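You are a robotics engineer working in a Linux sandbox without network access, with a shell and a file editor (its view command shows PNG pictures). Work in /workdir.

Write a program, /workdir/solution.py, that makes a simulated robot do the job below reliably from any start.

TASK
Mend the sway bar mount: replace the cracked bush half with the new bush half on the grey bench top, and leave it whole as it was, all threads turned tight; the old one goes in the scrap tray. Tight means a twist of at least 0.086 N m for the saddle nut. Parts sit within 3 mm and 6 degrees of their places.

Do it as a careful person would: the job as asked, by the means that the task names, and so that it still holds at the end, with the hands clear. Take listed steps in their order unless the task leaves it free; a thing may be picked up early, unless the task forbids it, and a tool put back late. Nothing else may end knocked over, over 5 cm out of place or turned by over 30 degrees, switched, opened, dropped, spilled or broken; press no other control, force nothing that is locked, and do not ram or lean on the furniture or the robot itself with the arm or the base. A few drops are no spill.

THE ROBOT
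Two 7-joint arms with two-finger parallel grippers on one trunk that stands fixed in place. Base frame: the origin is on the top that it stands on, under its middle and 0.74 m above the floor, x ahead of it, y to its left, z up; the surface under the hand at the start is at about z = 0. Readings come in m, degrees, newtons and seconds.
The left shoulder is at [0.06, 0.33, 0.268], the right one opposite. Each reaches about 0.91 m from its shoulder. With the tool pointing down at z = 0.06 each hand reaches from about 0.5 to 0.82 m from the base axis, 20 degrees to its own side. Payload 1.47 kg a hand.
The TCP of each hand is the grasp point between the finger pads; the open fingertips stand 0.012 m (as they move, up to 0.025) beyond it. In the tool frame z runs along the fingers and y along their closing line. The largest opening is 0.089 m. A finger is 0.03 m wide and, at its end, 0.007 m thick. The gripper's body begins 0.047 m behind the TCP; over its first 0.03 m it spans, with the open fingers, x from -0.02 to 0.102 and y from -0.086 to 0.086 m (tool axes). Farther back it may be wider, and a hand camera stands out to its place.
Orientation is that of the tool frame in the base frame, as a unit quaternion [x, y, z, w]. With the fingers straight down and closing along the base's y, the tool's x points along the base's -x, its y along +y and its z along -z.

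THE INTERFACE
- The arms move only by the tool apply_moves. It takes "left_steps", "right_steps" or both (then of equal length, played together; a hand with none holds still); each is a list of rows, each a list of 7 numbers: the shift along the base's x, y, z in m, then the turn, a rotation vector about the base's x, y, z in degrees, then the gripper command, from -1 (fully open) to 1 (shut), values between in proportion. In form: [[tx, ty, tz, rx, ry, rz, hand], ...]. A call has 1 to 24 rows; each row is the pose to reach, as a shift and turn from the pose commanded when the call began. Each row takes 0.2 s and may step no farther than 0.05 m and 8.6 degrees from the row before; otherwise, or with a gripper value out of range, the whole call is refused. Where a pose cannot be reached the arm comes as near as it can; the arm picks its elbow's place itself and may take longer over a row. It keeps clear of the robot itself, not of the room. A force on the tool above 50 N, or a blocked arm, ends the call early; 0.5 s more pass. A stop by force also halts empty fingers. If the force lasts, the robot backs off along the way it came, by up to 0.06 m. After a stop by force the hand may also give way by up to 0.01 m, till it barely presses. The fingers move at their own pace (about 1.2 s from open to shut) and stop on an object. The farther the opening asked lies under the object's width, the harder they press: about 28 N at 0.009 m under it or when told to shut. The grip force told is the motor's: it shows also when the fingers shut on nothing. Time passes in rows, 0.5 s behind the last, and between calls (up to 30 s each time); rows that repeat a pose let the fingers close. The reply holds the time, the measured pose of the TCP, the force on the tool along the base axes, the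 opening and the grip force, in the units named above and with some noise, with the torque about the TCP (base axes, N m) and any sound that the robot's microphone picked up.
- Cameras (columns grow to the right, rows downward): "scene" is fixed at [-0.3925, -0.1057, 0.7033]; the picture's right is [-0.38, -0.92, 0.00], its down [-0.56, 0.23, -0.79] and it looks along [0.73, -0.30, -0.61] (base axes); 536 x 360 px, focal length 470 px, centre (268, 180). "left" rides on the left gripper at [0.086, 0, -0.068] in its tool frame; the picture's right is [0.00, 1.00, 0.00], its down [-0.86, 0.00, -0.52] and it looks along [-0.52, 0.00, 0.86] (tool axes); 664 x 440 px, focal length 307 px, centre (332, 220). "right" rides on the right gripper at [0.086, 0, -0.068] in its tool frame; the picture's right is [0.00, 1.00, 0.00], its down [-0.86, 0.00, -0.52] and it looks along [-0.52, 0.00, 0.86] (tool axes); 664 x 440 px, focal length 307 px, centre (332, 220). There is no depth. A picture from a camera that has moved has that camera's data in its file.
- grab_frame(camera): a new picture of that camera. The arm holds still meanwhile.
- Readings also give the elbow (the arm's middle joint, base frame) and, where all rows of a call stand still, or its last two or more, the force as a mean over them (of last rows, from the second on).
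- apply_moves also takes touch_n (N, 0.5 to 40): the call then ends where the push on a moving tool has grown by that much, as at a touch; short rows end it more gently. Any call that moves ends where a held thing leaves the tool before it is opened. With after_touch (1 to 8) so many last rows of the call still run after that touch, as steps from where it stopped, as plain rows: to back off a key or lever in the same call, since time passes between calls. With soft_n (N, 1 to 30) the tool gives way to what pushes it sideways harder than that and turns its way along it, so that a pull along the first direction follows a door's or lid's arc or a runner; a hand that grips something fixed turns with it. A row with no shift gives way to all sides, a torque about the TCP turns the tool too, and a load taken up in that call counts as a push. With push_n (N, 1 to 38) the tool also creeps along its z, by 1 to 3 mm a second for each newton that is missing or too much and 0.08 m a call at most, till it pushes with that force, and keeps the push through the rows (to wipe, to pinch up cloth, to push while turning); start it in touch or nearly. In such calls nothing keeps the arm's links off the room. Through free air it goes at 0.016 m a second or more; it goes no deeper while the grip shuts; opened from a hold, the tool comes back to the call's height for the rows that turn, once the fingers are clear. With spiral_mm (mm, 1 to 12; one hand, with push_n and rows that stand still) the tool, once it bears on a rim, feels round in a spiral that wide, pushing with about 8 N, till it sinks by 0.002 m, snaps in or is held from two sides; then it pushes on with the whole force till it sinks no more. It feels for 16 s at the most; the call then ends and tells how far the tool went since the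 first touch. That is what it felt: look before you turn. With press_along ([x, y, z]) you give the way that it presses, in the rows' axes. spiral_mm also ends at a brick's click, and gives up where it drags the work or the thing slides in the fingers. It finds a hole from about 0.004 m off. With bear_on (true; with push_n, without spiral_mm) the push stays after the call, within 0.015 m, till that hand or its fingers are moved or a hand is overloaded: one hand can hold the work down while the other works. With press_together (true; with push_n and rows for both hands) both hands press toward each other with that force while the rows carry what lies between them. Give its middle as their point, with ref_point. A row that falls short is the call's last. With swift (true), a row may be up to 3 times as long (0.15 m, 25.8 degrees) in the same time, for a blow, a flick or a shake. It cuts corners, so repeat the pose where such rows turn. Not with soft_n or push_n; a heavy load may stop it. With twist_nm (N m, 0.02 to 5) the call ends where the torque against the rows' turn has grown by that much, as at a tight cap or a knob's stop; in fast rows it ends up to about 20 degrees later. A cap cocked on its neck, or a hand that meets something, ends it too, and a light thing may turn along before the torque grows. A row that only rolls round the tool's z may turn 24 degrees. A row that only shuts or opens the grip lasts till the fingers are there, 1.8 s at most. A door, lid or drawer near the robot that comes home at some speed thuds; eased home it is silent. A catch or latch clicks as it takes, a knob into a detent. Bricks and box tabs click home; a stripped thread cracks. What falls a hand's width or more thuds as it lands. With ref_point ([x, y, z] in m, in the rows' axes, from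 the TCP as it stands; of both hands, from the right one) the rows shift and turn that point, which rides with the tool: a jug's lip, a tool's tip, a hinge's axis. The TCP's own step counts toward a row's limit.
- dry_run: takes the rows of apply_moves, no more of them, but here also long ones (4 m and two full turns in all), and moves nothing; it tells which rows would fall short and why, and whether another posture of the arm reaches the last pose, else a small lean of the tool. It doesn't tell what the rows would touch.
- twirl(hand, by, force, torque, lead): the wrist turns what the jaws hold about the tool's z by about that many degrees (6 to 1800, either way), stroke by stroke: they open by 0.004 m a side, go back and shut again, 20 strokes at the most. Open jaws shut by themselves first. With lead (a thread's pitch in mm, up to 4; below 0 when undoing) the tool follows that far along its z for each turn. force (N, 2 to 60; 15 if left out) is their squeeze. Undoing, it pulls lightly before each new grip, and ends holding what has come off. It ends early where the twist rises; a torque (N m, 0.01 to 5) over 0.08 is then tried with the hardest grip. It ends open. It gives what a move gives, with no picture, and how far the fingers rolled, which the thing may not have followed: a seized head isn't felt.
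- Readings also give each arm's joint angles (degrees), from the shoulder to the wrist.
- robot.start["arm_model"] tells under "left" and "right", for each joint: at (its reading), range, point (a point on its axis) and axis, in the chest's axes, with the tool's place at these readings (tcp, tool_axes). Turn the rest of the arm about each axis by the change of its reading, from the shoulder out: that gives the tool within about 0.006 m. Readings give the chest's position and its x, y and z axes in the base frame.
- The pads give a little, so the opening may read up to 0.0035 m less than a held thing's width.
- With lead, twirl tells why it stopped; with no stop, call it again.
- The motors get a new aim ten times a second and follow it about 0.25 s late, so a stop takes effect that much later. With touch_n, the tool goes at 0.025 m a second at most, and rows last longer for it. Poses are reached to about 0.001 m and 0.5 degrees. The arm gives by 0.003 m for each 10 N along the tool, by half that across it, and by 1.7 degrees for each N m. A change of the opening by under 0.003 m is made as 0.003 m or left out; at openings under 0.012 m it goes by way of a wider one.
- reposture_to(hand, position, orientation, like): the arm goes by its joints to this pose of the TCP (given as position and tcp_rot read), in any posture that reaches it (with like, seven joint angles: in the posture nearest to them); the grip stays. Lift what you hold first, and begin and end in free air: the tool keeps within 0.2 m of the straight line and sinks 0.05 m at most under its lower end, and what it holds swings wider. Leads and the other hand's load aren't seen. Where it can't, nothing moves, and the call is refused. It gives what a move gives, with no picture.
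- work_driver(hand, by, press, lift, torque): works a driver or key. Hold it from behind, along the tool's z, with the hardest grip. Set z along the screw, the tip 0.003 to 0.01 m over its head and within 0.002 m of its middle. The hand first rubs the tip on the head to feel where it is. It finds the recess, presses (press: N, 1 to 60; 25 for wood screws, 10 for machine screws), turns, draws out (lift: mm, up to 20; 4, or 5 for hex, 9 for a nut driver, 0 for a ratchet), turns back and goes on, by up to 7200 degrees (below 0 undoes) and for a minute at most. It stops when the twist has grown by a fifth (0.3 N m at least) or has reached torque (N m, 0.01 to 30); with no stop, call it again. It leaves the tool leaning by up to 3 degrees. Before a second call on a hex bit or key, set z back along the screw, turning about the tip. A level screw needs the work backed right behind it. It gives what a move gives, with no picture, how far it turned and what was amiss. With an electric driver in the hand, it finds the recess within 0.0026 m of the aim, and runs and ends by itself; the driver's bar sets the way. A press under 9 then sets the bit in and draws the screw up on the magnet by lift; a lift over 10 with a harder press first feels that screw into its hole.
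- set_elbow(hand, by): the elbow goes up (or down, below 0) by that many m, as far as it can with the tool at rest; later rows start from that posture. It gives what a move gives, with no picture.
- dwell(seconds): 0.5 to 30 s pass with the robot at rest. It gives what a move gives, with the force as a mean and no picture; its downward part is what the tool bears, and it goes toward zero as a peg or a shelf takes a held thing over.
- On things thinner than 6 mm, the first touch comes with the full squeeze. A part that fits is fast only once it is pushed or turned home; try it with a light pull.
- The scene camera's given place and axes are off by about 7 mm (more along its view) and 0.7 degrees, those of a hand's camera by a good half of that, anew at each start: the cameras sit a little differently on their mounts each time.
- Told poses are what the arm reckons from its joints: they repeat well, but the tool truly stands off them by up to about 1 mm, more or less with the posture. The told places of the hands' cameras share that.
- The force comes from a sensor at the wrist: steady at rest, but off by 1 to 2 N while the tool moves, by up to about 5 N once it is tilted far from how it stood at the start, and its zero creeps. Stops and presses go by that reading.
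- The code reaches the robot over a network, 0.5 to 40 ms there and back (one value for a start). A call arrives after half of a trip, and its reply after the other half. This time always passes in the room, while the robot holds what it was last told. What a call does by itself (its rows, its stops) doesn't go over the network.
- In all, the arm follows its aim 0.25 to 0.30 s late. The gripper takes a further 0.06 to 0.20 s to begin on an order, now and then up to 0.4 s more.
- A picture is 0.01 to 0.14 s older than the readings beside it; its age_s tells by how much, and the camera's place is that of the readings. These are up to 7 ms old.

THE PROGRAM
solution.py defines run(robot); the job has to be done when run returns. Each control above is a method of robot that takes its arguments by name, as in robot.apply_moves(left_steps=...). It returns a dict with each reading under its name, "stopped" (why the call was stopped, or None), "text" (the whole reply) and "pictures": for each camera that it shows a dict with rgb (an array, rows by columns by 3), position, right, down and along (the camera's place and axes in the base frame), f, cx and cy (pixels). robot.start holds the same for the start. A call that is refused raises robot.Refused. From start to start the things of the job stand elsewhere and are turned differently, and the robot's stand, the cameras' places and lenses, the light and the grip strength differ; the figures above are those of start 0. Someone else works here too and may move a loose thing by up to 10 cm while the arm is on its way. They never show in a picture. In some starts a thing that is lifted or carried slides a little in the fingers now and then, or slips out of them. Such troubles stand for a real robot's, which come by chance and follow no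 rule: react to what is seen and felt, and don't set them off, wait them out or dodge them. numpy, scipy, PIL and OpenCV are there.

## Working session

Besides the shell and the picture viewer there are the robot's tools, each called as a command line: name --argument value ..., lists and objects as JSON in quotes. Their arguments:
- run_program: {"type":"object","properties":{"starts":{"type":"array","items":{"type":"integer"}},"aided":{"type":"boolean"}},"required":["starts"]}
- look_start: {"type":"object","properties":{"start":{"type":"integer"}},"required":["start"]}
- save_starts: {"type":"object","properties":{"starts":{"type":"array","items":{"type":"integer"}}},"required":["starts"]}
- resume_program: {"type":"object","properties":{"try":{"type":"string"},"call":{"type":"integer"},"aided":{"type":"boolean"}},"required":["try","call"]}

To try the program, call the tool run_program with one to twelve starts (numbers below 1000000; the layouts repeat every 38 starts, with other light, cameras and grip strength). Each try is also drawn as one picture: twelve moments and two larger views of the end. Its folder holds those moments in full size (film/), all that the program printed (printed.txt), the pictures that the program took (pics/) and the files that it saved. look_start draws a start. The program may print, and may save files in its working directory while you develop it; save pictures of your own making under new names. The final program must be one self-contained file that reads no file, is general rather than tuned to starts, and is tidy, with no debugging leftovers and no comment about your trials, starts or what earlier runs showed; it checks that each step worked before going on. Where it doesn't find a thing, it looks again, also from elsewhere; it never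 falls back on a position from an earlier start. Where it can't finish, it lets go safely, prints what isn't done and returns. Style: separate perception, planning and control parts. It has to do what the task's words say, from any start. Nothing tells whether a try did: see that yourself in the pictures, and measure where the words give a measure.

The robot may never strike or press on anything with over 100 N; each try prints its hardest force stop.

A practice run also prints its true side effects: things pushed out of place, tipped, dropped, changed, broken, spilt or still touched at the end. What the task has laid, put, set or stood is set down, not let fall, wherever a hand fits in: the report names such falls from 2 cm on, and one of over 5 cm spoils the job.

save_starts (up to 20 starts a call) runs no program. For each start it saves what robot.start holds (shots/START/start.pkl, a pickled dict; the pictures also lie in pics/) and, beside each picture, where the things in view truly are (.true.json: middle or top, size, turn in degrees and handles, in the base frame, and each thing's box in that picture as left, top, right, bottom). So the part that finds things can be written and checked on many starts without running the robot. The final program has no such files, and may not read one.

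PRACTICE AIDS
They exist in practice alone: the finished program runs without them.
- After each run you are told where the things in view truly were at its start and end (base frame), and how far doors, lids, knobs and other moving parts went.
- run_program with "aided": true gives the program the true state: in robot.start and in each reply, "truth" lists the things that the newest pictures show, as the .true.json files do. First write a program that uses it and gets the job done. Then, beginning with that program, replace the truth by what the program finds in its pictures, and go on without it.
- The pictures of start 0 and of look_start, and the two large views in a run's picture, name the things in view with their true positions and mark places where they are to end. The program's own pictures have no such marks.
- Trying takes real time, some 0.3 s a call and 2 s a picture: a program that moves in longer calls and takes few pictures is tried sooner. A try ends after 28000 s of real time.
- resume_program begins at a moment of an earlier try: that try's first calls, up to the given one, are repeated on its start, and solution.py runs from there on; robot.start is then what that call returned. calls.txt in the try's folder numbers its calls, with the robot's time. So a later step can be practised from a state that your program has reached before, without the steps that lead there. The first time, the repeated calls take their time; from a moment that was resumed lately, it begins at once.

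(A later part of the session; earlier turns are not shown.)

```bash
cd /workdir && cat src/d_vision.py src/e_fit.py
```

```text
# ---------------------------------------------------------------------------- perception: pictures

BINS = 8


def unit(vectors):
    return vectors / (np.linalg.norm(vectors, axis=-1, keepdims=True) + 1e-12)


def ramp(values, low, high):
    return np.clip((values - low) / (high - low), 0, 1)


def colour_maps(rgb):
    """How much each pixel looks like each of COLOURS, with the bench taken as grey."""
    logs = np.log(cv2.GaussianBlur(rgb.astype(np.float32), (0, 0), 1.0) + 6)
    light = logs.mean(2)
    warm, yellow = logs[..., 0] - logs[..., 1], logs[..., 1] - logs[..., 2]
    plain = (light > np.percentile(light, 40)) & (np.abs(warm) < 0.35) & (np.abs(yellow) < 0.35)
    if plain.any():
        warm, yellow = warm - np.median(warm[plain]), yellow - np.median(yellow[plain])
        light = light - np.median(light[plain])
    golden = ramp(yellow, 0.2, 0.4) * ramp(yellow - warm, 0.0, 0.15)
    red = ramp(warm, 0.33, 0.5) * ramp(warm - yellow, 0.05, 0.25)
    maps = {None: 0 * light, 'red': red, 'brass': golden, 'yellow': golden * ramp(yellow, 0.5, 0.8),
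            'brown': ramp(warm, 0.04, 0.12) * (1 - red) * (1 - golden),
            'dark': ramp(-light, 0.3, 0.6) * (1 - red) * (1 - golden)}
    return np.stack([maps[colour] for colour in COLOURS]).astype(np.float32)


class Picture:
    """A picture with its camera's place, its edges and its colours."""

    def __init__(self, shot, camera_error=None, blockers=()):
        self.rgb = np.ascontiguousarray(shot['rgb'], np.uint8)
        axes = np.column_stack([shot['right'], shot['down'], shot['along']])
        self.told = pose_of(shot['position'], Rot.from_matrix(axes).as_matrix())
        self.pose = self.told if camera_error is None else self.told @ camera_error
        self.focal = float(shot['f'])
        self.centre = np.array([shot['cx'], shot['cy']]) - 0.5
        self.size = np.array(self.rgb.shape[1::-1])
        self.blockers = list(blockers)
        self.colours = colour_maps(self.rgb)
        shade = cv2.GaussianBlur(np.sqrt(self.rgb.astype(np.float32) + 8), (0, 0), 0.8)
        self.slopes = [cv2.Sobel(shade, cv2.CV_32F, *way, scale=0.125) for way in ((1, 0), (0, 1))]
        self.grain = max(0.02, float(np.median(np.hypot(*self.slopes).mean(2))))
        self.gaps = self.edge_distances()

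    @property
    def eye(self):
        return self.pose[:3, 3]

    def edge_distances(self):
        """For each direction of an edge, how far each pixel is from such an edge."""
        sx, sy = self.slopes
        xx, xy, yy = (sx * sx).mean(2), (sx * sy).mean(2), (sy * sy).mean(2)
        angle = 0.5 * np.arctan2(2 * xy, xx - yy)
        strength = 1000 * np.sqrt(xx + yy)
        low = 1000 * max(0.06, 2.2 * self.grain)
        self.edges = cv2.Canny((strength * np.cos(angle)).astype(np.int16),
                               (strength * np.sin(angle)).astype(np.int16), low, 2 * low, L2gradient=True) > 0
        way = angle / np.pi * BINS
        return np.stack([cv2.distanceTransform((~self.edges | (np.abs(wrap(way - k, BINS)) > 1.1)).astype(np.uint8),
                                               cv2.DIST_L2, 3) for k in range(BINS)])

    def project(self, points):
        local = (points - self.eye) @ self.pose[:3, :3]
        return self.centre + self.focal * local[..., :2] / np.maximum(local[..., 2:], 1e-3)

    def on_level(self, pixels, z):
        """Where the rays through these pixels meet a level plane."""
        flat = (np.asarray(pixels) - self.centre) / self.focal
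        rays = np.concatenate([flat, np.ones_like(flat[..., :1])], -1) @ self.pose[:3, :3].T
        return self.eye + rays * (z - self.eye[2]) / np.minimum(rays[..., 2:], -1e-3)

    def read(self, layers, layer, pixels):
        column, row = np.moveaxis(np.clip(pixels + 0.5, 0, self.size - 1).astype(int), -1, 0)
        return layers[layer, row, column]

    def shows(self, points, bodies=()):
        """Which points are in the picture and behind none of these (shape, pose) pairs or the fingers."""
        pixels = self.project(points)
        seen = ((pixels > 2) & (pixels < self.size - 3)).all(1)
        for shape, pose in list(bodies) + self.blockers:
            back = np.linalg.inv(pose)
            starts, eye = placed(back, points[seen]), placed(back, self.eye)
            share = np.clip((starts * (starts - eye)).sum(1) / ((starts - eye) ** 2).sum(1), 0, 1)
            near = np.linalg.norm(starts + share[:, None] * (eye - starts), axis=1) < shape.radius
            if near.any():
                seen[np.flatnonzero(seen)[near]] = ~shape.meets(starts[near], eye)
        return seen

    def outline(self, shape, pose, others=()):
        """The points of a shape's edges that should show, and the edges' directions."""
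        points = placed(pose, shape.edges[:, 0])
        way, first, second = np.moveaxis(shape.edges[:, 1:] @ pose[:3, :3].T, 1, 0)
        sight = unit(self.eye - points)
        fronts = ((first * sight).sum(1) > 0).astype(int) + ((second * sight).sum(1) > 0)
        keep = ((fronts == 1) | (fronts == 2) & shape.sharp) & (np.abs((way * sight).sum(1)) < 0.95)
        lifted = points + 8e-4 * sight + 1.5e-4 * (first + second)
        keep[keep] = self.shows(lifted[keep], [(shape, pose), *others])
        return points[keep], way[keep]

    def surface(self, shape, pose, others=()):
        """The points of a shape's coloured faces that should show, and their colours."""
        points, normals = placed(pose, shape.faces[:, 0]), shape.faces[:, 1] @ pose[:3, :3].T
        keep = ((normals * unit(self.eye - points)).sum(1) > 0.25) & (shape.colours > 0)
        keep[keep] = self.shows((points + 4e-4 * normals)[keep], [(shape, pose), *others])
        return points[keep], shape.colours[keep]

    def across(self, points, ways):
        """The pixels of edge points and the picture's directions across those edges."""
        pixels = self.project(points)
        return pixels, unit(self.project(points + 1e-4 * ways) - pixels)[..., ::-1] * [1, -1]

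    def edge_gaps(self, pixels, normals):
        bins = np.round(np.arctan2(normals[..., 1], normals[..., 0]) / np.pi * BINS).astype(int) % BINS
        return self.read(self.gaps, bins, pixels)

    def match(self, points, ways, reach):
        """Looks across each edge point for the picture's edge, up to reach pixels away.

        Gives how far off it is, how that changes with the point's place, and how sure it is.
        """
        pixels, normals = self.across(points, ways)
        steps = np.arange(-math.ceil(reach) - 1, math.ceil(reach) + 1.1, 0.5)
        track = (pixels[:, None] + steps[:, None] * normals[:, None]).astype(np.float32)
        slope = 0
        for aside in (-1, 0, 1):
            line = track + (aside * normals[:, None, ::-1] * [1, -1]).astype(np.float32)
            for k in (0, 1):
                taken = cv2.remap(self.slopes[k], line, None, cv2.INTER_CUBIC, borderMode=cv2.BORDER_REPLICATE)
                slope = slope + taken * normals[:, k, None, None] / 3
        strength = np.sqrt((slope ** 2).mean(2))
        before, here, after = strength[:, :-2], strength[:, 1:-1], strength[:, 2:]
        sure = (here >= before) * (here > after) * ramp(here, 1.5 * self.grain, 0.2 + 2 * self.grain)
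        best = np.arange(len(points)), (sure * (1 + 0.3 * here) * np.exp(-(steps[1:-1] / reach) ** 2)).argmax(1)
        bend = np.minimum(before[best] - 2 * here[best] + after[best], -1e-6)
        offsets = steps[1:-1][best[1]] + np.clip(0.25 * (before[best] - after[best]) / bend, -0.25, 0.25)
        depths = (points - self.eye) @ self.pose[:3, 2]
        inward = -(normals * (pixels - self.centre)).sum(1) / self.focal
        pulls = np.column_stack([normals, inward]) @ self.pose[:3, :3].T * (self.focal / depths)[:, None]
        return offsets, pulls, sure[best] / (1 + (2.5 * offsets / reach) ** 2) ** 2
# ---------------------------------------------------------------------------- perception: poses

SURE = 0.55  # the least score of a true sighting
LYING = np.array([0.01, 0.01, 2e-4, 0.002, 0.002, 0.2])  # how far a pose may shift and turn in a fit
ROLLING = np.array([0.01, 0.01, 2e-4, 0.002, 0.1, 0.2])
LOOSE = np.array([0.01, 0.01, 0.01, 0.2, 0.2, 0.2])


class Sighting(NamedTuple):
    pose: np.ndarray
    edges: float           # the share of its edges that show where they should
    colour: float          # the share of its faces that have their colour
    count: int             # how many edge points were in view
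    firmness: np.ndarray   # how well shifts and turns are fixed: the inverse of their covariance

    @property
    def score(self):
        return (self.edges + 0.5 * self.colour) / 1.5 * min(1.0, self.count / 60)


def difference(first, second):
    """The shift and turn (radians) from one pose to another, as nudged takes them."""
    return np.concatenate([second[:3, 3] - first[:3, 3], np.radians(turn_between(first, second))])


def agreement(shape, pose, pictures, others, shifts, tolerance, most=200):
    """For each shift of the pose: how well edges and colours agree, and how many edge points show."""
    edges, colours = [], []
    for picture in pictures:
        points, ways = picture.outline(shape, pose, others)
        if len(points) < 5:
            continue
        skip = 1 + len(points) // most
        pixels = max(1.3, tolerance * picture.focal / np.linalg.norm(points.mean(0) - picture.eye))
        normals = picture.across(points[::skip], ways[::skip])[1]
        gaps = picture.edge_gaps(picture.project(points[::skip] + shifts[:, None]), normals)
        edges.append((np.exp(-0.5 * (gaps / pixels) ** 2).sum(1) * skip, gaps.shape[1] * skip))
        points, layers = picture.surface(shape, pose, others)
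        skip = 1 + len(points) // most
        hits = picture.read(picture.colours, layers[::skip], picture.project(points[::skip] + shifts[:, None]))
        colours.append((hits.sum(1) * skip, hits.shape[1] * skip))
    count, coloured = (sum(n for _, n in pairs) for pairs in (edges, colours))
    edge = sum((hit for hit, _ in edges), np.zeros(len(shifts))) / max(count, 1)
    return edge, sum(hit for hit, _ in colours) / coloured if coloured else edge, count


def refine(shape, pose, pictures, others, slack, axes=UPRIGHT, reach=6.0):
    """Draws a pose onto the pictures' edges. Slack is how far it may shift and turn along the given axes."""
    both = np.kron(np.eye(2), axes)
    first, prior = pose, both @ np.diag(slack ** -2.0) @ both.T
    for pixels in np.geomspace(reach, 2.0, 4):
        outlines = [(picture, *picture.outline(shape, pose, others)) for picture in pictures]
        start = pose
        for _ in range(5):
            firmness, drive = np.zeros((6, 6)), -prior @ difference(first, pose)
            since = pose @ np.linalg.inv(start)
            for picture, points, ways in outlines:
                if len(points):
                    points = placed(since, points)
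                    offsets, pulls, weights = picture.match(points, ways @ since[:3, :3].T, pixels)
                    rows = np.hstack([pulls, np.cross(points - pose[:3, 3], pulls)])
                    firmness += rows.T @ (rows * weights[:, None]) * 0.5
                    drive += rows.T @ (weights * offsets) * 0.5
            step = np.linalg.solve(firmness + prior, drive)
            pose = nudged(pose, step)
            if np.linalg.norm(step[:3]) + shape.radius * np.linalg.norm(step[3:]) < 1e-4:
                break
    edges, colour, count = agreement(shape, pose, pictures, others, np.zeros((1, 3)), 0.0, 1000)
    return Sighting(pose, edges[0], colour[0], count, firmness)


def lattice(extents, step, axes=UPRIGHT):
    """Shifts along the axes, up to these extents either way."""
    runs = [np.arange(-round(extent / step), round(extent / step) + 1) * step for extent in extents]
    return np.stack(np.meshgrid(*runs), -1).reshape(-1, 3) @ axes.T


def rank(shape, guesses, pictures, others, shifts, step):
    """The guessed poses, each moved by its best shift, the best first."""
    ranked = []
    for guess in guesses:
        edges, colour, count = agreement(shape, guess, pictures, others, shifts, 0.7 * step)
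        scores = (edges + 0.5 * colour) * min(1.0, count / 60)
        ranked.append((scores.max(), pose_of(guess[:3, 3] + shifts[scores.argmax()], guess[:3, :3])))
    return [pose for _, pose in sorted(ranked, key=lambda entry: -entry[0])]


def search(shape, guesses, pictures, others, shifts, step, slack, axes=UPRIGHT, tries=4):
    """The best sighting near any of the guessed poses."""
    ranked = rank(shape, guesses, pictures, others, shifts, step)
    scale = max(picture.focal / np.linalg.norm(ranked[0][:3, 3] - picture.eye) for picture in pictures)
    reach = float(np.clip(1.2 * step * scale, 3.0, 10.0))
    return max((refine(shape, pose, pictures, others, slack, axes, reach) for pose in ranked[:tries]),
               key=lambda sighting: sighting.score)


def swung(shape, pose, axis, angles):
    """The pose turned about the thing's middle by each of these angles."""
    middle = placed(pose, shape.middle)
    turns = [Rot.from_rotvec(np.radians(angle) * axis).as_matrix() for angle in angles]
    return [pose_of(middle + turn @ (pose[:3, 3] - middle), turn @ pose[:3, :3]) for turn in turns]


def search_step(shape):
    return float(np.clip(shape.radius / 14, 0.0012, 0.006))


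def find_near(kind, guess, pictures, others, slack=LYING, extent=0.006):
    """The thing where it is expected, give or take a little."""
    step = search_step(kind.shape)
    angles = range(-30, 30, 10) if kind is NUT else (0, -5, 5)
    guesses = swung(kind.shape, guess, UP, angles)
    axes = turned('z', bearing(guess[:, 0]))
    return search(kind.shape, guesses, pictures, others, lattice((extent, extent, 0), step), step, slack, axes, 2)


def find_in_space(shape, guess, pictures, others):
    """The thing about where it is expected, with its height and lean, from views of two sides."""
    step = search_step(shape)
    return search(shape, [guess], pictures, others, lattice([2.5 * step] * 3, step), step, LOOSE)


def find_askew(shape, guesses, pictures, others):
    """The thing near one of these poses, however it leans there, from views of two sides."""
    for angle, spacing, count in ((30, 3.0, 4), (15, 2.0, 2), (7, 1.0, 2)):
        step = spacing * search_step(shape)
        turns = lattice([angle] * 3, angle)
        guesses = [swung(shape, guess, unit(turn), [np.linalg.norm(turn)])[0] for guess in guesses for turn in turns]
        guesses = rank(shape, guesses, pictures, others, lattice([count * step] * 3, step), step)[:4]
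    return search(shape, guesses, pictures, others, np.zeros((1, 3)), step, LOOSE)


def find_on_stud(seat, pictures, others):
    """A nut at any height on its stud."""
    guesses = swung(NUT.shape, seat, UP, range(-30, 30, 10))
    shifts = lattice((0.001, 0.001, 0.005), 0.001) + 0.004 * UP
    slack = np.array([6e-4, 6e-4, 0.004, 0.002, 0.002, 0.2])
    rough = search(NUT.shape, guesses, pictures, others, shifts, 0.001, slack, tries=2).pose
    centred = pose_of(at_height(seat[:3, 3], rough[2, 3]), rough[:3, :3])
    return refine(NUT.shape, centred, pictures, others, slack, reach=4.0)


def find_held(shape, guess, picture, others):
    """The thing between the fingers, where it may have slid and swivelled.

    One picture does not tell a small thing's depth and tilt, so those are left as they are thought to be.
    """
    axes, step = picture.tool[:3, :3], search_step(shape)
    firm = search(shape, [guess], [picture], others, lattice((0.003, 0, 0), step, axes), step,
                  np.array([0.002, 5e-4, 2e-4, 0.01, 0.01, 0.02]), axes)
    if shape.radius < 0.02:
        angles, extents, slack = (0, -15, 15, -30, 30), (0.012, 0, 0), [0.003, 5e-4, 2e-4, 0.01, 0.01, 0.02]
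    else:
        angles, extents, slack = range(-35, 36, 5), (0.012, 0, 0.012), [0.006, 5e-4, 0.004, 0.02, 0.2, 0.02]
    slid = search(shape, swung(shape, guess, axes[:, 1], angles), [picture], others, lattice(extents, step, axes),
                  step, np.array(slack), axes, 3)
    return slid if slid.score > firm.score + (0.12 if shape.radius < 0.02 else 0.06) else firm


def covered(picture, bodies):
    """The pixels that these bodies or the fingers may fill."""
    mask = np.zeros(picture.rgb.shape[:2], np.uint8)
    outlines = [(shape.corners, pose) for shape, pose in bodies]
    outlines += [(prism.corners(), pose) for shape, pose in picture.blockers for prism in shape.prisms]
    for corners, pose in outlines:
        points = placed(pose, corners)
        ahead = (points - picture.eye) @ picture.pose[:3, 2] > 0.01
        if ahead.sum() > 2:
            cv2.fillConvexPoly(mask, cv2.convexHull(picture.project(points[ahead]).astype(np.int32)), 1)
    return cv2.dilate(mask, np.ones((5, 5), np.uint8)) > 0


def likely_places(kind, pictures, masks, centre, extent, count):
    """Places on the bench where the thing's colour, or for a grey thing edges, gather."""
    cell = 0.003
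    grid = lattice((extent, extent, 0), cell) + at_height(centre, np.ptp(kind.shape.corners[:, 2]) * 0.6)
    side = round(math.sqrt(len(grid)))
    total, views = np.zeros(len(grid)), np.zeros(len(grid))
    for picture in pictures:
        if kind.colour:
            evidence = picture.colours[COLOURS.index(kind.colour)]
        else:
            plain = cv2.dilate(picture.colours[1:5].max(0), np.ones((5, 5), np.uint8)) < 0.7
            evidence = cv2.dilate(picture.edges.astype(np.float32), np.ones((3, 3), np.uint8)) * plain
        pixels = picture.project(grid)
        seen = ((pixels > 0) & (pixels < picture.size - 1)).all(1)
        seen &= ~picture.read(covered(picture, masks)[None], 0, pixels)
        total += seen * picture.read(evidence[None], 0, pixels)
        views += seen
    density = (total / np.maximum(views, 1)).reshape(side, side)
    width = min(kind.shape.radius, 0.06) / cell
    density = ndimage.gaussian_filter(density, 0.4 * width) - ndimage.gaussian_filter(density, 1.2 * width)
    peaks = np.flatnonzero((density == ndimage.maximum_filter(density, 5)) & (density > 0.03))
    return [at_height(grid[k], 0) for k in peaks[np.argsort(-density.flat[peaks])][:count]]


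def find_lying(kind, pictures, others, places):
    """The best sighting of the thing, turned any way, near one of these places on a level surface."""
    shape, step = kind.shape, 1.3 * search_step(kind.shape)
    shifts = lattice((0.4 * shape.radius + 0.004, 0.4 * shape.radius + 0.004, 0), step)
    sightings = []
    for place in places:
        near = [picture for picture in pictures if picture.shows(place[None] + 0.02 * UP)[0]]
        guesses = []
        for rest in kind.rests:
            period = 360 // sum(abs((rest @ twin @ rest.T)[2, 2] - 1) < 1e-3 for twin in kind.twins)
            guesses += [shape.resting(place, turned('z', yaw) @ rest) for yaw in range(0, period, 12)]
        if near:
            sightings.append(search(shape, guesses, near, others, shifts, step, LYING))
    return max(sightings, key=lambda sighting: sighting.score, default=None)


def find_leaflet(pictures, mount, others):
    """The leaflet stands beyond the mount and faces it, roughly."""
    shape = KINDS['leaflet'].shape
    guesses = [mount @ pose_of((x, y, 0), turned('z', yaw))
               for x in (-0.24, -0.08, 0.08, 0.24) for y in (0.22, 0.38) for yaw in range(-32, 33, 4)]
    shifts = lattice((0.084, 0.084, 0), 0.012, mount[:3, :3])
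    return search(shape, guesses, pictures, others, shifts, 0.012, LYING * [3, 3, 10, 3, 3, 1], tries=6)


def calibrate(views, mount, camera_error):
    """The mount's pose and the hand camera's error that best explain (picture, sighting) pairs."""
    spreads = np.array([0.02, 0.02, 1e-4, 0.002, 0.002, 0.2] + [0.004] * 3 + [0.008] * 3)
    wobble = np.diag(np.array([1.5e-4] * 3 + [0.0015] * 3) ** 2)
    roots = [np.linalg.cholesky(np.linalg.inv(np.linalg.inv(seen.firmness + np.eye(6)) + wobble)).T
             for _, seen in views]
    level = pose_of(at_height(mount[:3, 3], 0), turned('z', bearing(mount[:, 0])))

    def unpack(values):
        return nudged(level, values[:6] * spreads[:6]), nudged(np.eye(4), values[6:] * spreads[6:])

    def errors(values):
        pose, error = unpack(values)
        return np.concatenate([values] + [
            root @ difference(seen.pose, picture.pose @ np.linalg.inv(picture.told @ error) @ pose)
            for (picture, seen), root in zip(views, roots)])

    first = np.concatenate([np.zeros(6), difference(np.eye(4), camera_error)]) / spreads
    return unpack(least_squares(errors, first, loss='soft_l1', f_scale=3.0).x)
```

```bash
cd /workdir && cat src/ee_scene.py src/f_plan.py
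```

```text
# ---------------------------------------------------------------------------- perception: the scene

class Scene:
    """Where the things are, as last seen or put."""

    def __init__(self, posts):
        self.posts = posts
        self.poses = {}
        self.seats = dict(SEATS)
        self.camera_error = np.eye(4)

    def bodies(self, *but):
        return [(KINDS[name].shape, pose) for name, pose in self.poses.items() if name not in but]

    def clutter(self, *but):
        return self.bodies(*but) + [(POST, pose_of(post)) for post in self.posts]

    def seat(self, name):
        return self.poses['stand'] @ self.seats[name]

    def middle(self, name):
        return placed(self.poses[name], KINDS[name].shape.middle)

    def is_over_tray(self, point):
        offset = placed(np.linalg.inv(self.poses['tray']), point)
        return abs(offset[0]) < 0.065 and abs(offset[1]) < 0.05

    def off_seat(self, name):
        """The shift (m) and turn (degrees) of a part from its seat, in the mount's axes."""
        kind, seat, axes = KINDS[name], self.seat(name), self.poses['stand'][:3, :3]
        pose = nearest_twin(kind, self.poses[name], seat)
        return (placed(pose, kind.shape.middle) - placed(seat, kind.shape.middle)) @ axes, turn_between(seat, pose) @ axes

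    def is_seated(self, name):
        """A part may lie a little low, since the new half gives under the bar's weight."""
        shift, turn = self.off_seat(name)
        lean = np.linalg.norm(turn * (1 - np.array(KINDS[name].spin)))
        return bool(np.linalg.norm(shift[:2]) < 0.0018 and -0.0036 < shift[2] < 0.0018 and lean < 4)

    def sits_true(self, name):
        """The bar has room to slide and to roll in its seat, but should do neither."""
        shift, turn = self.off_seat(name)
        return self.is_seated(name) and (name != 'bar' or abs(shift[1]) < 0.0013 and abs(turn[1]) < 4.5)

    def lies_in_seat(self, name):
        """Whether a half lies in its seat, however it is turned."""
        return bool(np.linalg.norm(self.off_seat(name)[0]) < 0.012)

    def is_on_stud(self, name):
        return name in NUTS and bool(np.linalg.norm((self.poses[name] - self.seat(name))[:2, 3]) < 0.003)

    def set_mount(self, pose):
        self.poses.update({name: pose @ SEATS[name] for name in FITTED})

    def survey(self, pictures, centre, extent):
        """Looks for the mount and the things around it. Gives the names of those not found."""
        self.poses = {}
        mount = find_lying(WHOLE_MOUNT, pictures, [], likely_places(WHOLE_MOUNT, pictures, [], centre, extent, 5))
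        note('mount', mount)
        if not mount or mount.score < SURE - 0.05:
            return ['mount']
        self.set_mount(nearest_twin(WHOLE_MOUNT, mount.pose, pose_of((0, 0, 0), turned('z', -90))))
        others = ['leaflet', 'tray', 'new half']
        for name in others:
            if name == 'leaflet':
                seen = find_leaflet(pictures, self.poses['stand'], self.bodies())
            else:
                places = likely_places(KINDS[name], pictures, self.clutter(), centre, extent, 4)
                seen = find_lying(KINDS[name], pictures, self.bodies(), places)
            note(name, seen)
            if seen and seen.score > SURE:
                self.poses[name] = seen.pose
        return [name for name in others if name not in self.poses]

    def calibrate(self, pictures):
        """Sets the mount's pose and the camera's error from close views of the whole mount."""
        others = self.bodies(*FITTED)
        mount, views = self.poses['stand'], []
        for index in 2 * list(range(len(pictures))):
            picture = pictures[index]
            picture.pose = picture.told @ self.camera_error
            seen = find_near(WHOLE_MOUNT, mount, [picture], others, LOOSE, 0.012)
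            note('view', seen)
            views = [view for view in views if view[0] is not picture] + [(picture, seen)] * bool(seen.score > SURE)
            if views:
                mount, self.camera_error = calibrate(views, mount, self.camera_error)
        self.set_mount(mount)
        return len(views) >= 3

    def check(self, name, pictures, *but):
        """Fits a thing where it is thought to be. Tells whether it is there."""
        others = self.bodies(name, *but)
        if self.is_on_stud(name):
            seen = find_on_stud(self.seat(name), pictures, others)
        else:
            seen = find_near(KINDS[name], self.poses[name], pictures, others, ROLLING if name == 'bar' else LYING)
        note(name, seen)
        if seen.score > SURE:
            self.poses[name] = seen.pose
        return seen.score > SURE

    def measure(self, name, pictures):
        """Fits a thing at its seat without taking its height and lean for granted. Tells whether it is there."""
        shape, others = KINDS[name].shape, self.bodies(name)
        seen = find_in_space(shape, self.poses[name], pictures, others)
        if seen.score < SURE + 0.15:
            seen = max(seen, find_askew(shape, [self.poses[name]], pictures, others), key=lambda found: found.score)
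        if seen.score > SURE:
            self.poses[name] = seen.pose
        note('measured', name, seen, 1000 * self.off_seat(name)[0], self.off_seat(name)[1])
        return seen.score > SURE

    def search(self, name, pictures, extent):
        """Looks for a thing that is not where it was thought to be. Tells whether it is found."""
        kind, others = KINDS[name], self.bodies(name)
        places = likely_places(kind, pictures, self.clutter(name, 'tray'), self.middle(name), extent, 6)
        if name != 'tray':
            places = [place + TRAY_FLOOR * UP * self.is_over_tray(place) for place in places]
        found = [find_lying(kind, pictures, others, places)]
        if name in NUTS:
            found.append(find_on_stud(self.seat(name), pictures, others))
        elif name in SEATS:
            found.append(find_near(kind, self.seat(name), pictures, others, ROLLING))
        found = [seen for seen in found if seen and seen.score > SURE]
        if found:
            seen = max(found, key=lambda sighting: sighting.score)
            note('found ' + name, seen)
            self.poses[name] = nearest_twin(kind, seen.pose, self.poses[name])
        return bool(found)

    def mount_offset(self, picture, held):
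        """The move that takes the mount, as it is known, to where this picture shows it."""
        names = [name for name in SEATS if name != held and self.is_seated(name)]
        back = np.linalg.inv(self.poses['stand'])
        whole = Assembly([(KINDS[name].shape, back @ self.poses[name]) for name in names])
        slack = np.array([1e-3, 1e-3, 2e-4, 0.002, 0.002, 0.005])
        seen = refine(whole, self.poses['stand'], [picture], self.bodies(*names), slack, reach=4.0)
        note('stand', seen)
        return seen.pose @ back if seen.score > SURE - 0.1 else np.eye(4)
# ---------------------------------------------------------------------------- planning: paths

def tool_yaw(pose):
    """The yaw of a tool that points more or less down, taken from its closing line."""
    return bearing(pose[:3, 1]) + 90


def raised(pose, by):
    return pose_of(pose[:3, 3] + by * UP, pose[:3, :3])


def spun(pose, pivot, angle):
    """A pose turned about the plumb line through a point."""
    return pose_of(pivot, turned('z', angle)) @ pose_of(-pivot) @ pose


def sweep(pose, pivot, angle, step=24.0, rise=0.0):
    """The poses after this one on a screw about the plumb line through a point."""
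    shares = np.linspace(0, 1, 1 + math.ceil(abs(angle) / step))[1:]
    return [raised(spun(pose, pivot, share * angle), share * rise) for share in shares]


def rolled(tool, angle):
    """A tool pose turned about the tool's own axis, anticlockwise as seen from above."""
    return tool @ pose_of((0, 0, 0), turned('z', -angle))


def rolling(tool, angle, step=24.0):
    return [rolled(tool, part) for part in np.linspace(0, angle, 1 + math.ceil(abs(angle) / step - 1e-6))[1:]]


def between(first, second, share):
    return nudged(first, share * difference(first, second))


def filled(poses, step, angle):
    """The poses after the first, with as many in between as keep the steps this small."""
    rows = []
    for first, second in zip(poses, poses[1:]):
        change = difference(first, second)
        count = max(1, math.ceil(max(np.linalg.norm(change[:3]) / step, math.degrees(np.linalg.norm(change[3:])) / angle)))
        rows += [between(first, second, (k + 1) / count) for k in range(count)]
    return rows


def thinned(poses, most=24):
    """The few poses after the first that trace the same path."""
    poses = list(poses)
    while len(poses) > 2:
        points = np.array([pose[:3, 3] for pose in poses])
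        frames = Rot.from_matrix(np.array([pose[:3, :3] for pose in poses]))
        chords = points[2:] - points[:-2]
        shares = ((points[1:-1] - points[:-2]) * chords).sum(1) / ((chords ** 2).sum(1) + 1e-12)
        bends = np.linalg.norm(points[:-2] + np.clip(shares, 0, 1)[:, None] * chords - points[1:-1], axis=1)
        turns = (frames[2:] * frames[:-2].inv()).magnitude()
        losses = bends + 0.002 * turns + (turns > 1.6)
        if len(poses) <= most + 1 and losses.min() > 0.002:
            break
        del poses[1 + losses.argmin()]
    return poses[1:]


def hand_balls(opening):
    """Balls (x, y, z, radius) in the tool's frame that hold the fingers, the gripper, its camera and the wrist."""
    tip, side = tip_reach(opening) - 0.004, opening / 2 + 0.0055
    balls = [(x, way * side, tip, 0.005) for x in (-0.012, 0, 0.012) for way in (-1, 1)]
    balls += [(0, way * (side + 0.0095), tip - 0.03, 0.016) for way in (-1, 1)]
    balls += [(0, y, -0.066, 0.024) for y in (-0.064, -0.03, 0, 0.03, 0.064)]
    balls += [(0.085, y, z, 0.024) for y in (-0.025, 0.025) for z in (-0.068, -0.1)]
    balls += [(x, y, -0.26, 0.065) for x, y in circle(0.1, count=8)]
    return np.array(balls + [(0, 0, -0.12, 0.055), (0, 0, -0.19, 0.06)])


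def shape_balls(shape, pose):
    points = placed(pose, np.vstack([shape.corners, shape.faces[::5, 0]]))
    return np.column_stack([points, np.zeros(len(points))])


def lifts_needed(poses, balls, bodies, margin):
    """How far each pose has to be raised for its balls to pass over the bench and the bodies' hulls by a margin."""
    points = np.array([placed(pose, balls[:, :3]) for pose in poses])
    lifts = (balls[:, 3] + margin - points[..., 2]).max(1)
    for shape, pose in bodies:
        near = np.linalg.norm((points - pose[:3, 3])[..., :2], axis=2) < shape.radius + balls[:, 3] + 2 * margin
        normals = shape.planes[:, :3] @ pose[:3, :3].T
        room = (np.broadcast_to(balls[:, 3], near.shape)[near] + margin)[:, None] - shape.planes[:, 3] \
            - (points[near] - pose[:3, 3]) @ normals.T
        slopes = np.where(np.abs(normals[:, 2]) < 1e-4, 1e-4, normals[:, 2])
        top = np.where(slopes > 0, room / slopes, np.inf).min(1)
        bottom = np.where(slopes < 0, room / slopes, -np.inf).max(1)
        needs = np.full(near.shape, -np.inf)
        needs[near] = np.where(top > bottom, top, -np.inf)
        lifts = np.maximum(lifts, needs.max(1))
    return lifts


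def ground_tracks(column, start, goal):
    """Ways over the bench from one point to another that keep off the arm's own column."""
    (near, first), (far, last) = [(np.linalg.norm((p - column)[:2]), bearing(p - column)) for p in (start, goal)]
    last = first + wrap(last - first)
    corners = [[]]
    if abs(last - first) > 10:
        corners += [[(radius, first), (radius, last)] for radius in (min(near, far), max(near, far), 0.19, 0.3)]
    for via in corners:
        stops = np.array([(near, first), *via, (far, last)])
        track = [stops[0]]
        for a, b in zip(stops, stops[1:]):
            length = math.hypot(b[0] - a[0], math.radians(b[1] - a[1]) * max(a[0], b[0]))
            track += list(np.linspace(a, b, 1 + math.ceil(length / 0.012))[1:])
        yield np.array(track)


def level_route(arm, start, wound, goal, track):
    """Poses along a track that roll the hand the way that unwinds it."""
    roll = arm.mirror * (arm.strain(goal) - wound)
    count = max(len(track), 2 + int(abs(roll) / 8))
    shares = np.linspace(0, 1, count)
    radii, bearings = (np.interp(shares, np.linspace(0, 1, len(track)), track[:, k]) for k in (0, 1))
    leans = [pose_of((0, 0, pose[2, 3]), pointing_down(tool_yaw(pose)).T @ pose[:3, :3]) for pose in (start, goal)]
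    route = []
    for share, radius, azimuth in zip(shares, radii, bearings):
        lean = between(*leans, share)
        yaw = tool_yaw(start) + azimuth - bearings[0] + share * roll
        route.append(pose_of(arm.column + radius * heading(azimuth) + lean[:3, 3], pointing_down(yaw) @ lean[:3, :3]))
    return route


def routes(arm, start, wound, goal, needs, posts=(), berth=0.0):
    """Paths from one tool pose to above another, the best first.

    Needs tells how far poses have to be raised. The paths keep a berth from the posts, or what their ends have.
    """
    found = []
    for track in ground_tracks(arm.column, start[:3, 3], goal[:3, 3]):
        route = level_route(arm, start, wound, goal, track)
        gaps = [np.linalg.norm([pose[:2, 3] - post[:2] for pose in route], axis=1) for post in posts]
        if all(gap.min() > min(berth, gap[0], gap[-1]) - 0.003 for gap in gaps):
            lifts = ndimage.maximum_filter1d(np.maximum(needs(route), 0), 3)
            found.append((lifts.max() + 0.002 * len(track), [raised(pose, lift) for pose, lift in zip(route, lifts)]))
    return [route for _, route in sorted(found, key=lambda entry: entry[0])]
```

```bash
cd /workdir && cat src/ff_moves.py src/g_arm.py
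```

```text
# ---------------------------------------------------------------------------- planning: moves

LONG_STROKE, SHORT_STROKE = 120, 60  # degrees that a nut is turned in one grip


class Hold(NamedTuple):
    name: str
    grip: Grip
    pose: np.ndarray  # the part's pose in the tool's frame
    squash: float = 1.0  # the share of its width that is left

    @property
    def gape(self):
        """The opening that frees the part."""
        return min(FULL_OPENING, self.grip.width + 0.015)

    def tool_for(self, pose):
        return pose @ np.linalg.inv(self.pose)


class Planner:
    """Chooses grips, places and paths that are clear of the scene and that the arm can follow."""

    def __init__(self, arm, scene):
        self.arm, self.scene = arm, scene
        self.stroke = LONG_STROKE

    def effort(self, tool):
        lean = math.degrees(math.acos(np.clip(-tool[2, 2], -1, 1)))
        wrist = placed(tool, (0, 0, -0.2)) - self.arm.column
        return (self.arm.strain(tool) / 90) ** 2 + lean / 45 + 100 * max(0.155 - np.linalg.norm(wrist[:2]), 0)

    def crowding(self, tool, hold, play=0.0):
        """How far the hand would have to be raised there, give or take some play, to be clear of all but its part."""
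        pieces = [(piece, pose) for shape, pose in self.scene.bodies(hold.name) for piece in shape.pieces]
        balls = np.vstack([hand_balls(width) for width in (hold.gape, hold.grip.width, hold.grip.width * hold.squash)])
        tools = [pose_of(play * heading(yaw)) @ tool for yaw in range(0, 360, 90 if play else 360)]
        return lifts_needed(tools, balls, pieces, 0.0005).max()

    def grasps(self, name):
        """The clear ways to grip a part where it is, as (cost, tool pose, hold)."""
        kind, pose, found = KINDS[name], self.scene.poses[name], []
        seated = self.scene.lies_in_seat(name)
        squash = 1.0 if seated else kind.squash
        for rank, grip in enumerate(kind.grips):
            closing = pose[:3, :3] @ grip.axis
            if abs(closing[2]) > 0.72 or grip is BY_THE_RIMS and pose[2, 2] < 0.99:
                continue
            down = unit(closing * closing[2] - UP)
            for side, lean in itertools.product((closing, -closing), (0,) if grip is BY_THE_RIMS else (0, -30, 30, -60)):
                frame = np.column_stack([np.cross(side, down), side, down]) @ turned('y', lean)
                for aside in (0,) if grip is BY_THE_RIMS or self.scene.is_on_stud(name) else (0, -0.009, 0.009):
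                    tool = pose_of(self.scene.middle(name) + frame @ (aside, 0, grip.depth - tip_reach(grip.width)), frame)
                    lift = max(0, self.crowding(tool, Hold(name, grip, None, squash)))
                    if lift < max(0.001, 0.8 * grip.depth):
                        tool = raised(tool, lift)
                        cost = self.effort(tool) + 100 * (lift + abs(aside)) + rank * (kind is not NUT) + seated * abs(lean) / 6
                        found.append((cost, tool, Hold(name, grip, np.linalg.inv(tool) @ pose, squash)))
                        break
        return sorted(found, key=lambda entry: entry[0])

    def on_seat(self, hold):
        """The tool poses that seat a held part, as (cost, pose). An old part goes back as it was."""
        kind, found = KINDS[hold.name], []
        if hold.squash < 1 and (hold.grip is ALONG_BORE or abs(hold.pose[:3, 3] @ hold.pose[:3, 1]) > 0.004):
            return []  # a squeezed half goes in only if it is held between its flanges
        for rank, twin in enumerate(kind.twins):
            tool = hold.tool_for(self.scene.seat(hold.name) @ pose_of((0, 0, 0), twin))
            upright = tool[2, 2] < -math.cos(math.radians(12 if kind is NUT else 35))
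            if upright and self.crowding(tool, hold) < (0.016 if hold.grip is BY_THE_RIMS else 0.002):
                if kind is NUT:
                    found.append((self.effort(tool) + self.effort(spun(tool, tool[:3, 3], -self.stroke)), tool))
                else:
                    found.append((self.effort(tool) + 2 * (rank > 0 and hold.name in FITTED), tool))
        return sorted(found, key=lambda entry: entry[0])

    def lying_frames(self, hold):
        """Tool frames in which a held part rests on a level surface, as (cost, frame)."""
        kind, options = KINDS[hold.name], []
        for rest, twin in itertools.product(kind.rests, kind.twins):
            frame = rest @ twin @ hold.pose[:3, :3].T
            if frame[2, 2] < -0.4 and abs(frame[2, 1]) < 0.35 and frame[2, 0] > -0.6:
                upset = 1 - (rest @ twin)[2] @ SEATS[hold.name][2, :3]
                options.append((4 * upset * (hold.name != 'cracked half') + 2 * frame[2, 2] + 2, frame))
        if not options:
            return []
        cost, frame = min(options, key=lambda entry: entry[0])
        return [(cost, turned('z', yaw) @ frame) for yaw in range(0, 360, 20)]

    def in_tray(self, hold):
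        floor = self.scene.poses['tray'][:3, 3] + TRAY_FLOOR * UP
        tools = [hold.tool_for(KINDS[hold.name].shape.resting(floor, frame @ hold.pose[:3, :3]))
                 for _, frame in self.lying_frames(hold)]
        return sorted([(self.effort(tool), tool) for tool in tools], key=lambda entry: entry[0])[:8:2]

    def awkwardness(self, spots):
        """The cost of bench spots that are near a post or the leaflet, or at the end of the arm's range."""
        offsets = spots - self.arm.column
        radii, azimuths = np.linalg.norm(offsets, axis=1), np.degrees(np.arctan2(offsets[:, 1], offsets[:, 0]))
        shortfalls = [0.23 - radii, radii - 0.44, 0.22 - np.linalg.norm(spots[:, None] - self.scene.posts, axis=2).min(1)]
        if 'leaflet' in self.scene.poses:
            local = placed(np.linalg.inv(self.scene.poses['leaflet']), spots)[:, :2]
            shortfalls.append(0.12 - np.linalg.norm(np.maximum(np.abs(local) - (0.21, 0.07), 0), axis=1))
        overturn = np.maximum(np.abs(self.arm.shoulder_turn(azimuths)) - 140, 0)
        return 25 * np.maximum(shortfalls, 0).sum(0) + 0.01 * overturn ** 2

    def on_bench(self, hold):
        """Tool poses that lay a held part on a free spot, where its best grip is easy, as (cost, pose)."""
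        kind, room = KINDS[hold.name], BenchRoom(self.scene, hold.name)
        shifts = lattice((0.42, 0.42, 0), 0.015)
        spots = shifts + at_height(self.scene.middle(hold.name), 0)
        awkward = 8 * np.linalg.norm(shifts, axis=1) + self.awkwardness(spots)
        usable = (room.at(spots) > 0.027) & (awkward < 12)
        spots, awkward = spots[usable], awkward[usable]
        azimuths = np.array([bearing(spot - self.arm.column) for spot in spots])
        options = []
        for cost, frame in self.lying_frames(hold):
            pose = kind.shape.resting(np.zeros(3), frame @ hold.pose[:3, :3])
            free = room.at(spots[:, None] + shape_balls(kind.shape, pose)[:, :3]).min(1)
            strain = self.arm.strain_of(tool_yaw(frame), azimuths)
            best = wrap(self.arm.strain_of(bearing(pose[:3, :3] @ kind.grips[0].axis) + 90, azimuths), 180)
            costs = cost + awkward + (strain / 90) ** 2 + (best / 90) ** 2 + 30 * np.maximum(0.04 - free, 0)
            options += [(costs[k], pose_of(spots[k]) @ hold.tool_for(pose)) for k in np.flatnonzero(free > 0.027)]
        found = []
        for cost, tool in sorted(options, key=lambda entry: entry[0])[:1500]:
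            if all(np.linalg.norm(tool[:3, 3] - other[:3, 3]) > 0.05 for _, other in found) \
                    and self.crowding(tool, hold, 0.006) < 0.001:
                found.append((cost, tool))
                if len(found) == 5:
                    break
        return found

    def free_routes(self, goal):
        """Paths of the empty hand to above a pose."""
        balls, bodies = hand_balls(self.arm.asked), self.scene.bodies()

        def needs(poses):
            return np.maximum(lifts_needed(poses, balls, bodies, 0.022), lifts_needed(poses, balls, [], 0.06))
        return routes(self.arm, self.arm.aim, self.arm.wound, goal, needs)

    def laden_routes(self, start, wound, goal, hold):
        """Paths to above a pose on which a held part just clears what it passes."""
        shape, bodies = KINDS[hold.name].shape, self.scene.bodies(hold.name)
        load, hand = shape_balls(shape, hold.pose), hand_balls(hold.grip.width)

        def needs(poses):
            return np.maximum(lifts_needed(poses, load, bodies, 0.01), lifts_needed(poses, hand, bodies, 0.01))
        return routes(self.arm, start, wound, goal, needs, self.scene.posts, POST_RADIUS + shape.radius + 0.01)

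    def route_to(self, goal, beyond=()):
        """A path of the empty hand to above a pose, from which it can go on through further poses."""
        return next((route for route in self.free_routes(goal) if self.arm.can_follow(route + list(beyond))), None)

    def delivery(self, hold, places, start, wound, before=()):
        """The first of the places that a held part can be brought to, and the path to above it."""
        for _, place in places[:5]:
            beyond = [place] + sweep(place, place[:3, 3], -self.stroke) * self.is_on_stud(hold, place)
            for route in self.laden_routes(start, wound, place, hold)[:2]:
                if self.arm.can_follow(list(before) + route + beyond):
                    return place, route
        return None

    def is_on_stud(self, hold, tool):
        return hold.name in NUTS and bool((tool @ hold.pose)[2, 3] > 0.04)

    def transfer(self, name, places_for):
        """A grasp from which a part can be brought to one of its places: the tool pose, the hold and the path there."""
        options = []
        for cost, tool, hold in self.grasps(name):
            places = places_for(hold)
            if places:
                options.append((cost + places[0][0], tool, hold, places))
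        for _, tool, hold, places in sorted(options, key=lambda entry: entry[0])[:14]:
            route = self.route_to(tool, [tool])
            if route and self.delivery(hold, places, tool, self.arm.strain(tool), route + [tool]):
                return tool, hold, route
        return None

    def wrenching(self, name, turn):
        """A grasp of a nut on its stud from which it can be turned so far."""
        options = [(self.effort(tool) + self.effort(spun(tool, tool[:3, 3], turn)), tool, hold)
                   for _, tool, hold in self.grasps(name) if tool[2, 2] < -0.99]
        for _, tool, hold in sorted(options, key=lambda entry: entry[0]):
            route = self.route_to(tool, [tool] + sweep(tool, tool[:3, 3], turn))
            if route:
                return tool, hold, route
        return None


class BenchRoom:
    """How far points of the bench are from the things on it and from the rim of where it is known to be."""
    CELL = 0.004

    def __init__(self, scene, but):
        self.back = np.linalg.inv(scene.poses['stand'])
        prints = [placed(self.back @ pose, shape.corners)[:, :2] for shape, pose in scene.clutter(but)]
        known = np.vstack(prints + [[(-0.54, 0), (0.54, 0)]])
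        self.low = known.min(0) + 0.04
        size = (known.max(0) - 0.02 - self.low) / self.CELL
        free = np.zeros(size[::-1].astype(int), np.uint8)
        free[1:-1, 1:-1] = 1
        for corners in prints:
            cv2.fillConvexPoly(free, cv2.convexHull(np.round((corners - self.low) / self.CELL).astype(np.int32)), 0)
        self.gaps = cv2.distanceTransform(free, cv2.DIST_L2, 5) * self.CELL

    def at(self, points):
        cells = np.round((placed(self.back, points)[..., :2] - self.low) / self.CELL).astype(int)
        cells = np.clip(cells, 0, np.array(self.gaps.shape[::-1]) - 1)
        return self.gaps[cells[..., 1], cells[..., 0]]
# ---------------------------------------------------------------------------- control: one arm

class Posture(NamedTuple):
    joints: list  # the joints' angles for a hand straight ahead
    yaw: float    # the hand's easiest yaw off its bearing
    roll: float   # the last joint's angle at that yaw


POSTURES = {
    'plain': Posture([0, -25, 0, 100, 0, 80, 0], 0, 0),
    'elbow right': Posture([93, -35, -68, 128, 145, -71, -116], -60, -70),
    'elbow left': Posture([-93, -35, 68, 128, -145, -71, 116], 60, 70),
}


class Arm:
    """Moves one arm through tool poses and keeps its readings."""

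    def __init__(self, robot, side):
        self.robot, self.side = robot, side
        self.mirror = 1 if side == 'right' else -1
        self.reply = robot.start
        shoulder = np.add(robot.start['arm_model'][side]['point'][0], robot.start['chest position'])
        self.column = at_height(shoulder, 0)
        self.posture = 'plain'
        self.aim = self.pose
        self.asked = FULL_OPENING
        self.camera_mounts = []

    def reading(self, name):
        return self.reply[f'{self.side}_{name}']

    @property
    def pose(self):
        return pose_of(self.reading('position'), Rot.from_quat(self.reading('tcp_rot')).as_matrix())

    @property
    def force(self):
        return np.array(self.reply.get(f'{self.side}_mean force', self.reading('force')))

    @property
    def twist(self):
        return self.reading('wrist_torque')[2]

    @property
    def opening(self):
        return self.reading('opening')

    @property
    def wound(self):
        """How far the hand is rolled from its easiest yaw, unwrapped by the last joint."""
        guess = POSTURES[self.posture].roll - self.reading('joint angles')[6]
        return guess + wrap(self.strain(self.aim) - guess)

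    def strain_of(self, yaw, azimuth):
        """How far a yaw of the hand is from the easiest one at an azimuth, counted as for the right arm."""
        return wrap(self.mirror * (yaw - azimuth) - POSTURES[self.posture].yaw)

    def strain(self, pose):
        return self.strain_of(tool_yaw(pose), bearing(pose[:3, 3] - self.column))

    def shoulder_turn(self, azimuth):
        return POSTURES[self.posture].joints[0] + self.mirror * azimuth

    def postures_for(self, points):
        """The postures, the likeliest first, for work at these points. Close in, the elbow has to be aside."""
        offset = min((at_height(point - self.column, 0) for point in points), key=np.linalg.norm)
        aside = ['elbow right', 'elbow left'][::-1 if self.mirror * bearing(offset) > 65 else 1]
        return [aside[0], 'plain', aside[1]] if np.linalg.norm(offset) < 0.3 else ['plain'] + aside

    def rows(self, poses, openings=None):
        rows, last = [], np.zeros(3)
        for pose, opening in zip(poses, openings or [self.asked] * len(poses)):
            turn = turn_between(self.aim, pose)
            last = min(turn, turn - 360 * unit(turn), key=lambda way: np.linalg.norm(way - last))
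            grip = np.clip(1 - 2 * opening / FULL_OPENING, -1, 1)
            rows.append([float(value) for value in (*(pose[:3, 3] - self.aim[:3, 3]), *last, grip)])
        return rows

    def can_follow(self, poses):
        try:
            reply = self.robot.dry_run(**{f'{self.side}_steps': self.rows(thinned([self.aim] + list(poses)))})
        except self.robot.Refused:
            return False
        return 'fall short' not in reply['text']

    def play(self, poses, openings=None, **options):
        """One call, one row for each pose. Tells how it ended."""
        self.reply = self.robot.apply_moves(**{f'{self.side}_steps': self.rows(poses, openings)}, **options)
        self.asked = openings[-1] if openings else self.asked
        stopped = self.reply['stopped']
        if stopped:
            signs = {'left the tool': 'lost', 'as much as was asked': 'touch', 'torque grew': 'twist'}
            outcome = next((word for sign, word in signs.items() if sign in stopped), 'blocked')
        else:
            outcome = 'short' if any('out of reach' in key for key in self.reply) else 'done'
        self.aim = poses[-1] if outcome == 'done' else self.pose
        return outcome

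    def follow(self, poses, step=0.03, **options):
        """Goes through these poses in rows of this length at most."""
        rows = filled([self.aim] + list(poses), step, 8.0)
        for first in range(0, len(rows), 20):
            outcome = self.play(rows[first:first + 20], **options)
            if outcome != 'done':
                return outcome
        return 'done'

    def open_to(self, opening):
        return self.play([self.aim], [opening])

    def change_posture(self, posture, pose):
        like = list(POSTURES[posture].joints)
        like[0] += self.mirror * bearing(pose[:3, 3] - self.column)
        try:
            self.reply = self.robot.reposture_to(
                hand=self.side, position=pose[:3, 3].tolist(),
                orientation=Rot.from_matrix(pose[:3, :3]).as_quat().tolist(), like=[float(q) for q in like])
        except self.robot.Refused as refusal:
            note('refused', posture, refusal)
            return False
        self.aim = self.pose
        joints = self.reading('joint angles')
        self.posture = 'plain' if joints[5] > 0 else 'elbow right' if joints[2] < 0 else 'elbow left'
        return self.posture == posture

    def picture(self, camera_error=None, shot=None):
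        """A picture of the hand's camera, with the tool's pose at that moment."""
        shot = shot or self.robot.grab_frame(camera=self.side)['pictures'][self.side]
        picture = Picture(shot, camera_error)
        self.camera_mounts.append(np.linalg.inv(picture.told) @ self.pose)
        first = self.camera_mounts[0]
        picture.tool = picture.told @ nudged(first, np.mean([difference(first, m) for m in self.camera_mounts], 0))
        picture.blockers = [(finger_shape(self.opening), picture.tool)]
        return picture
```

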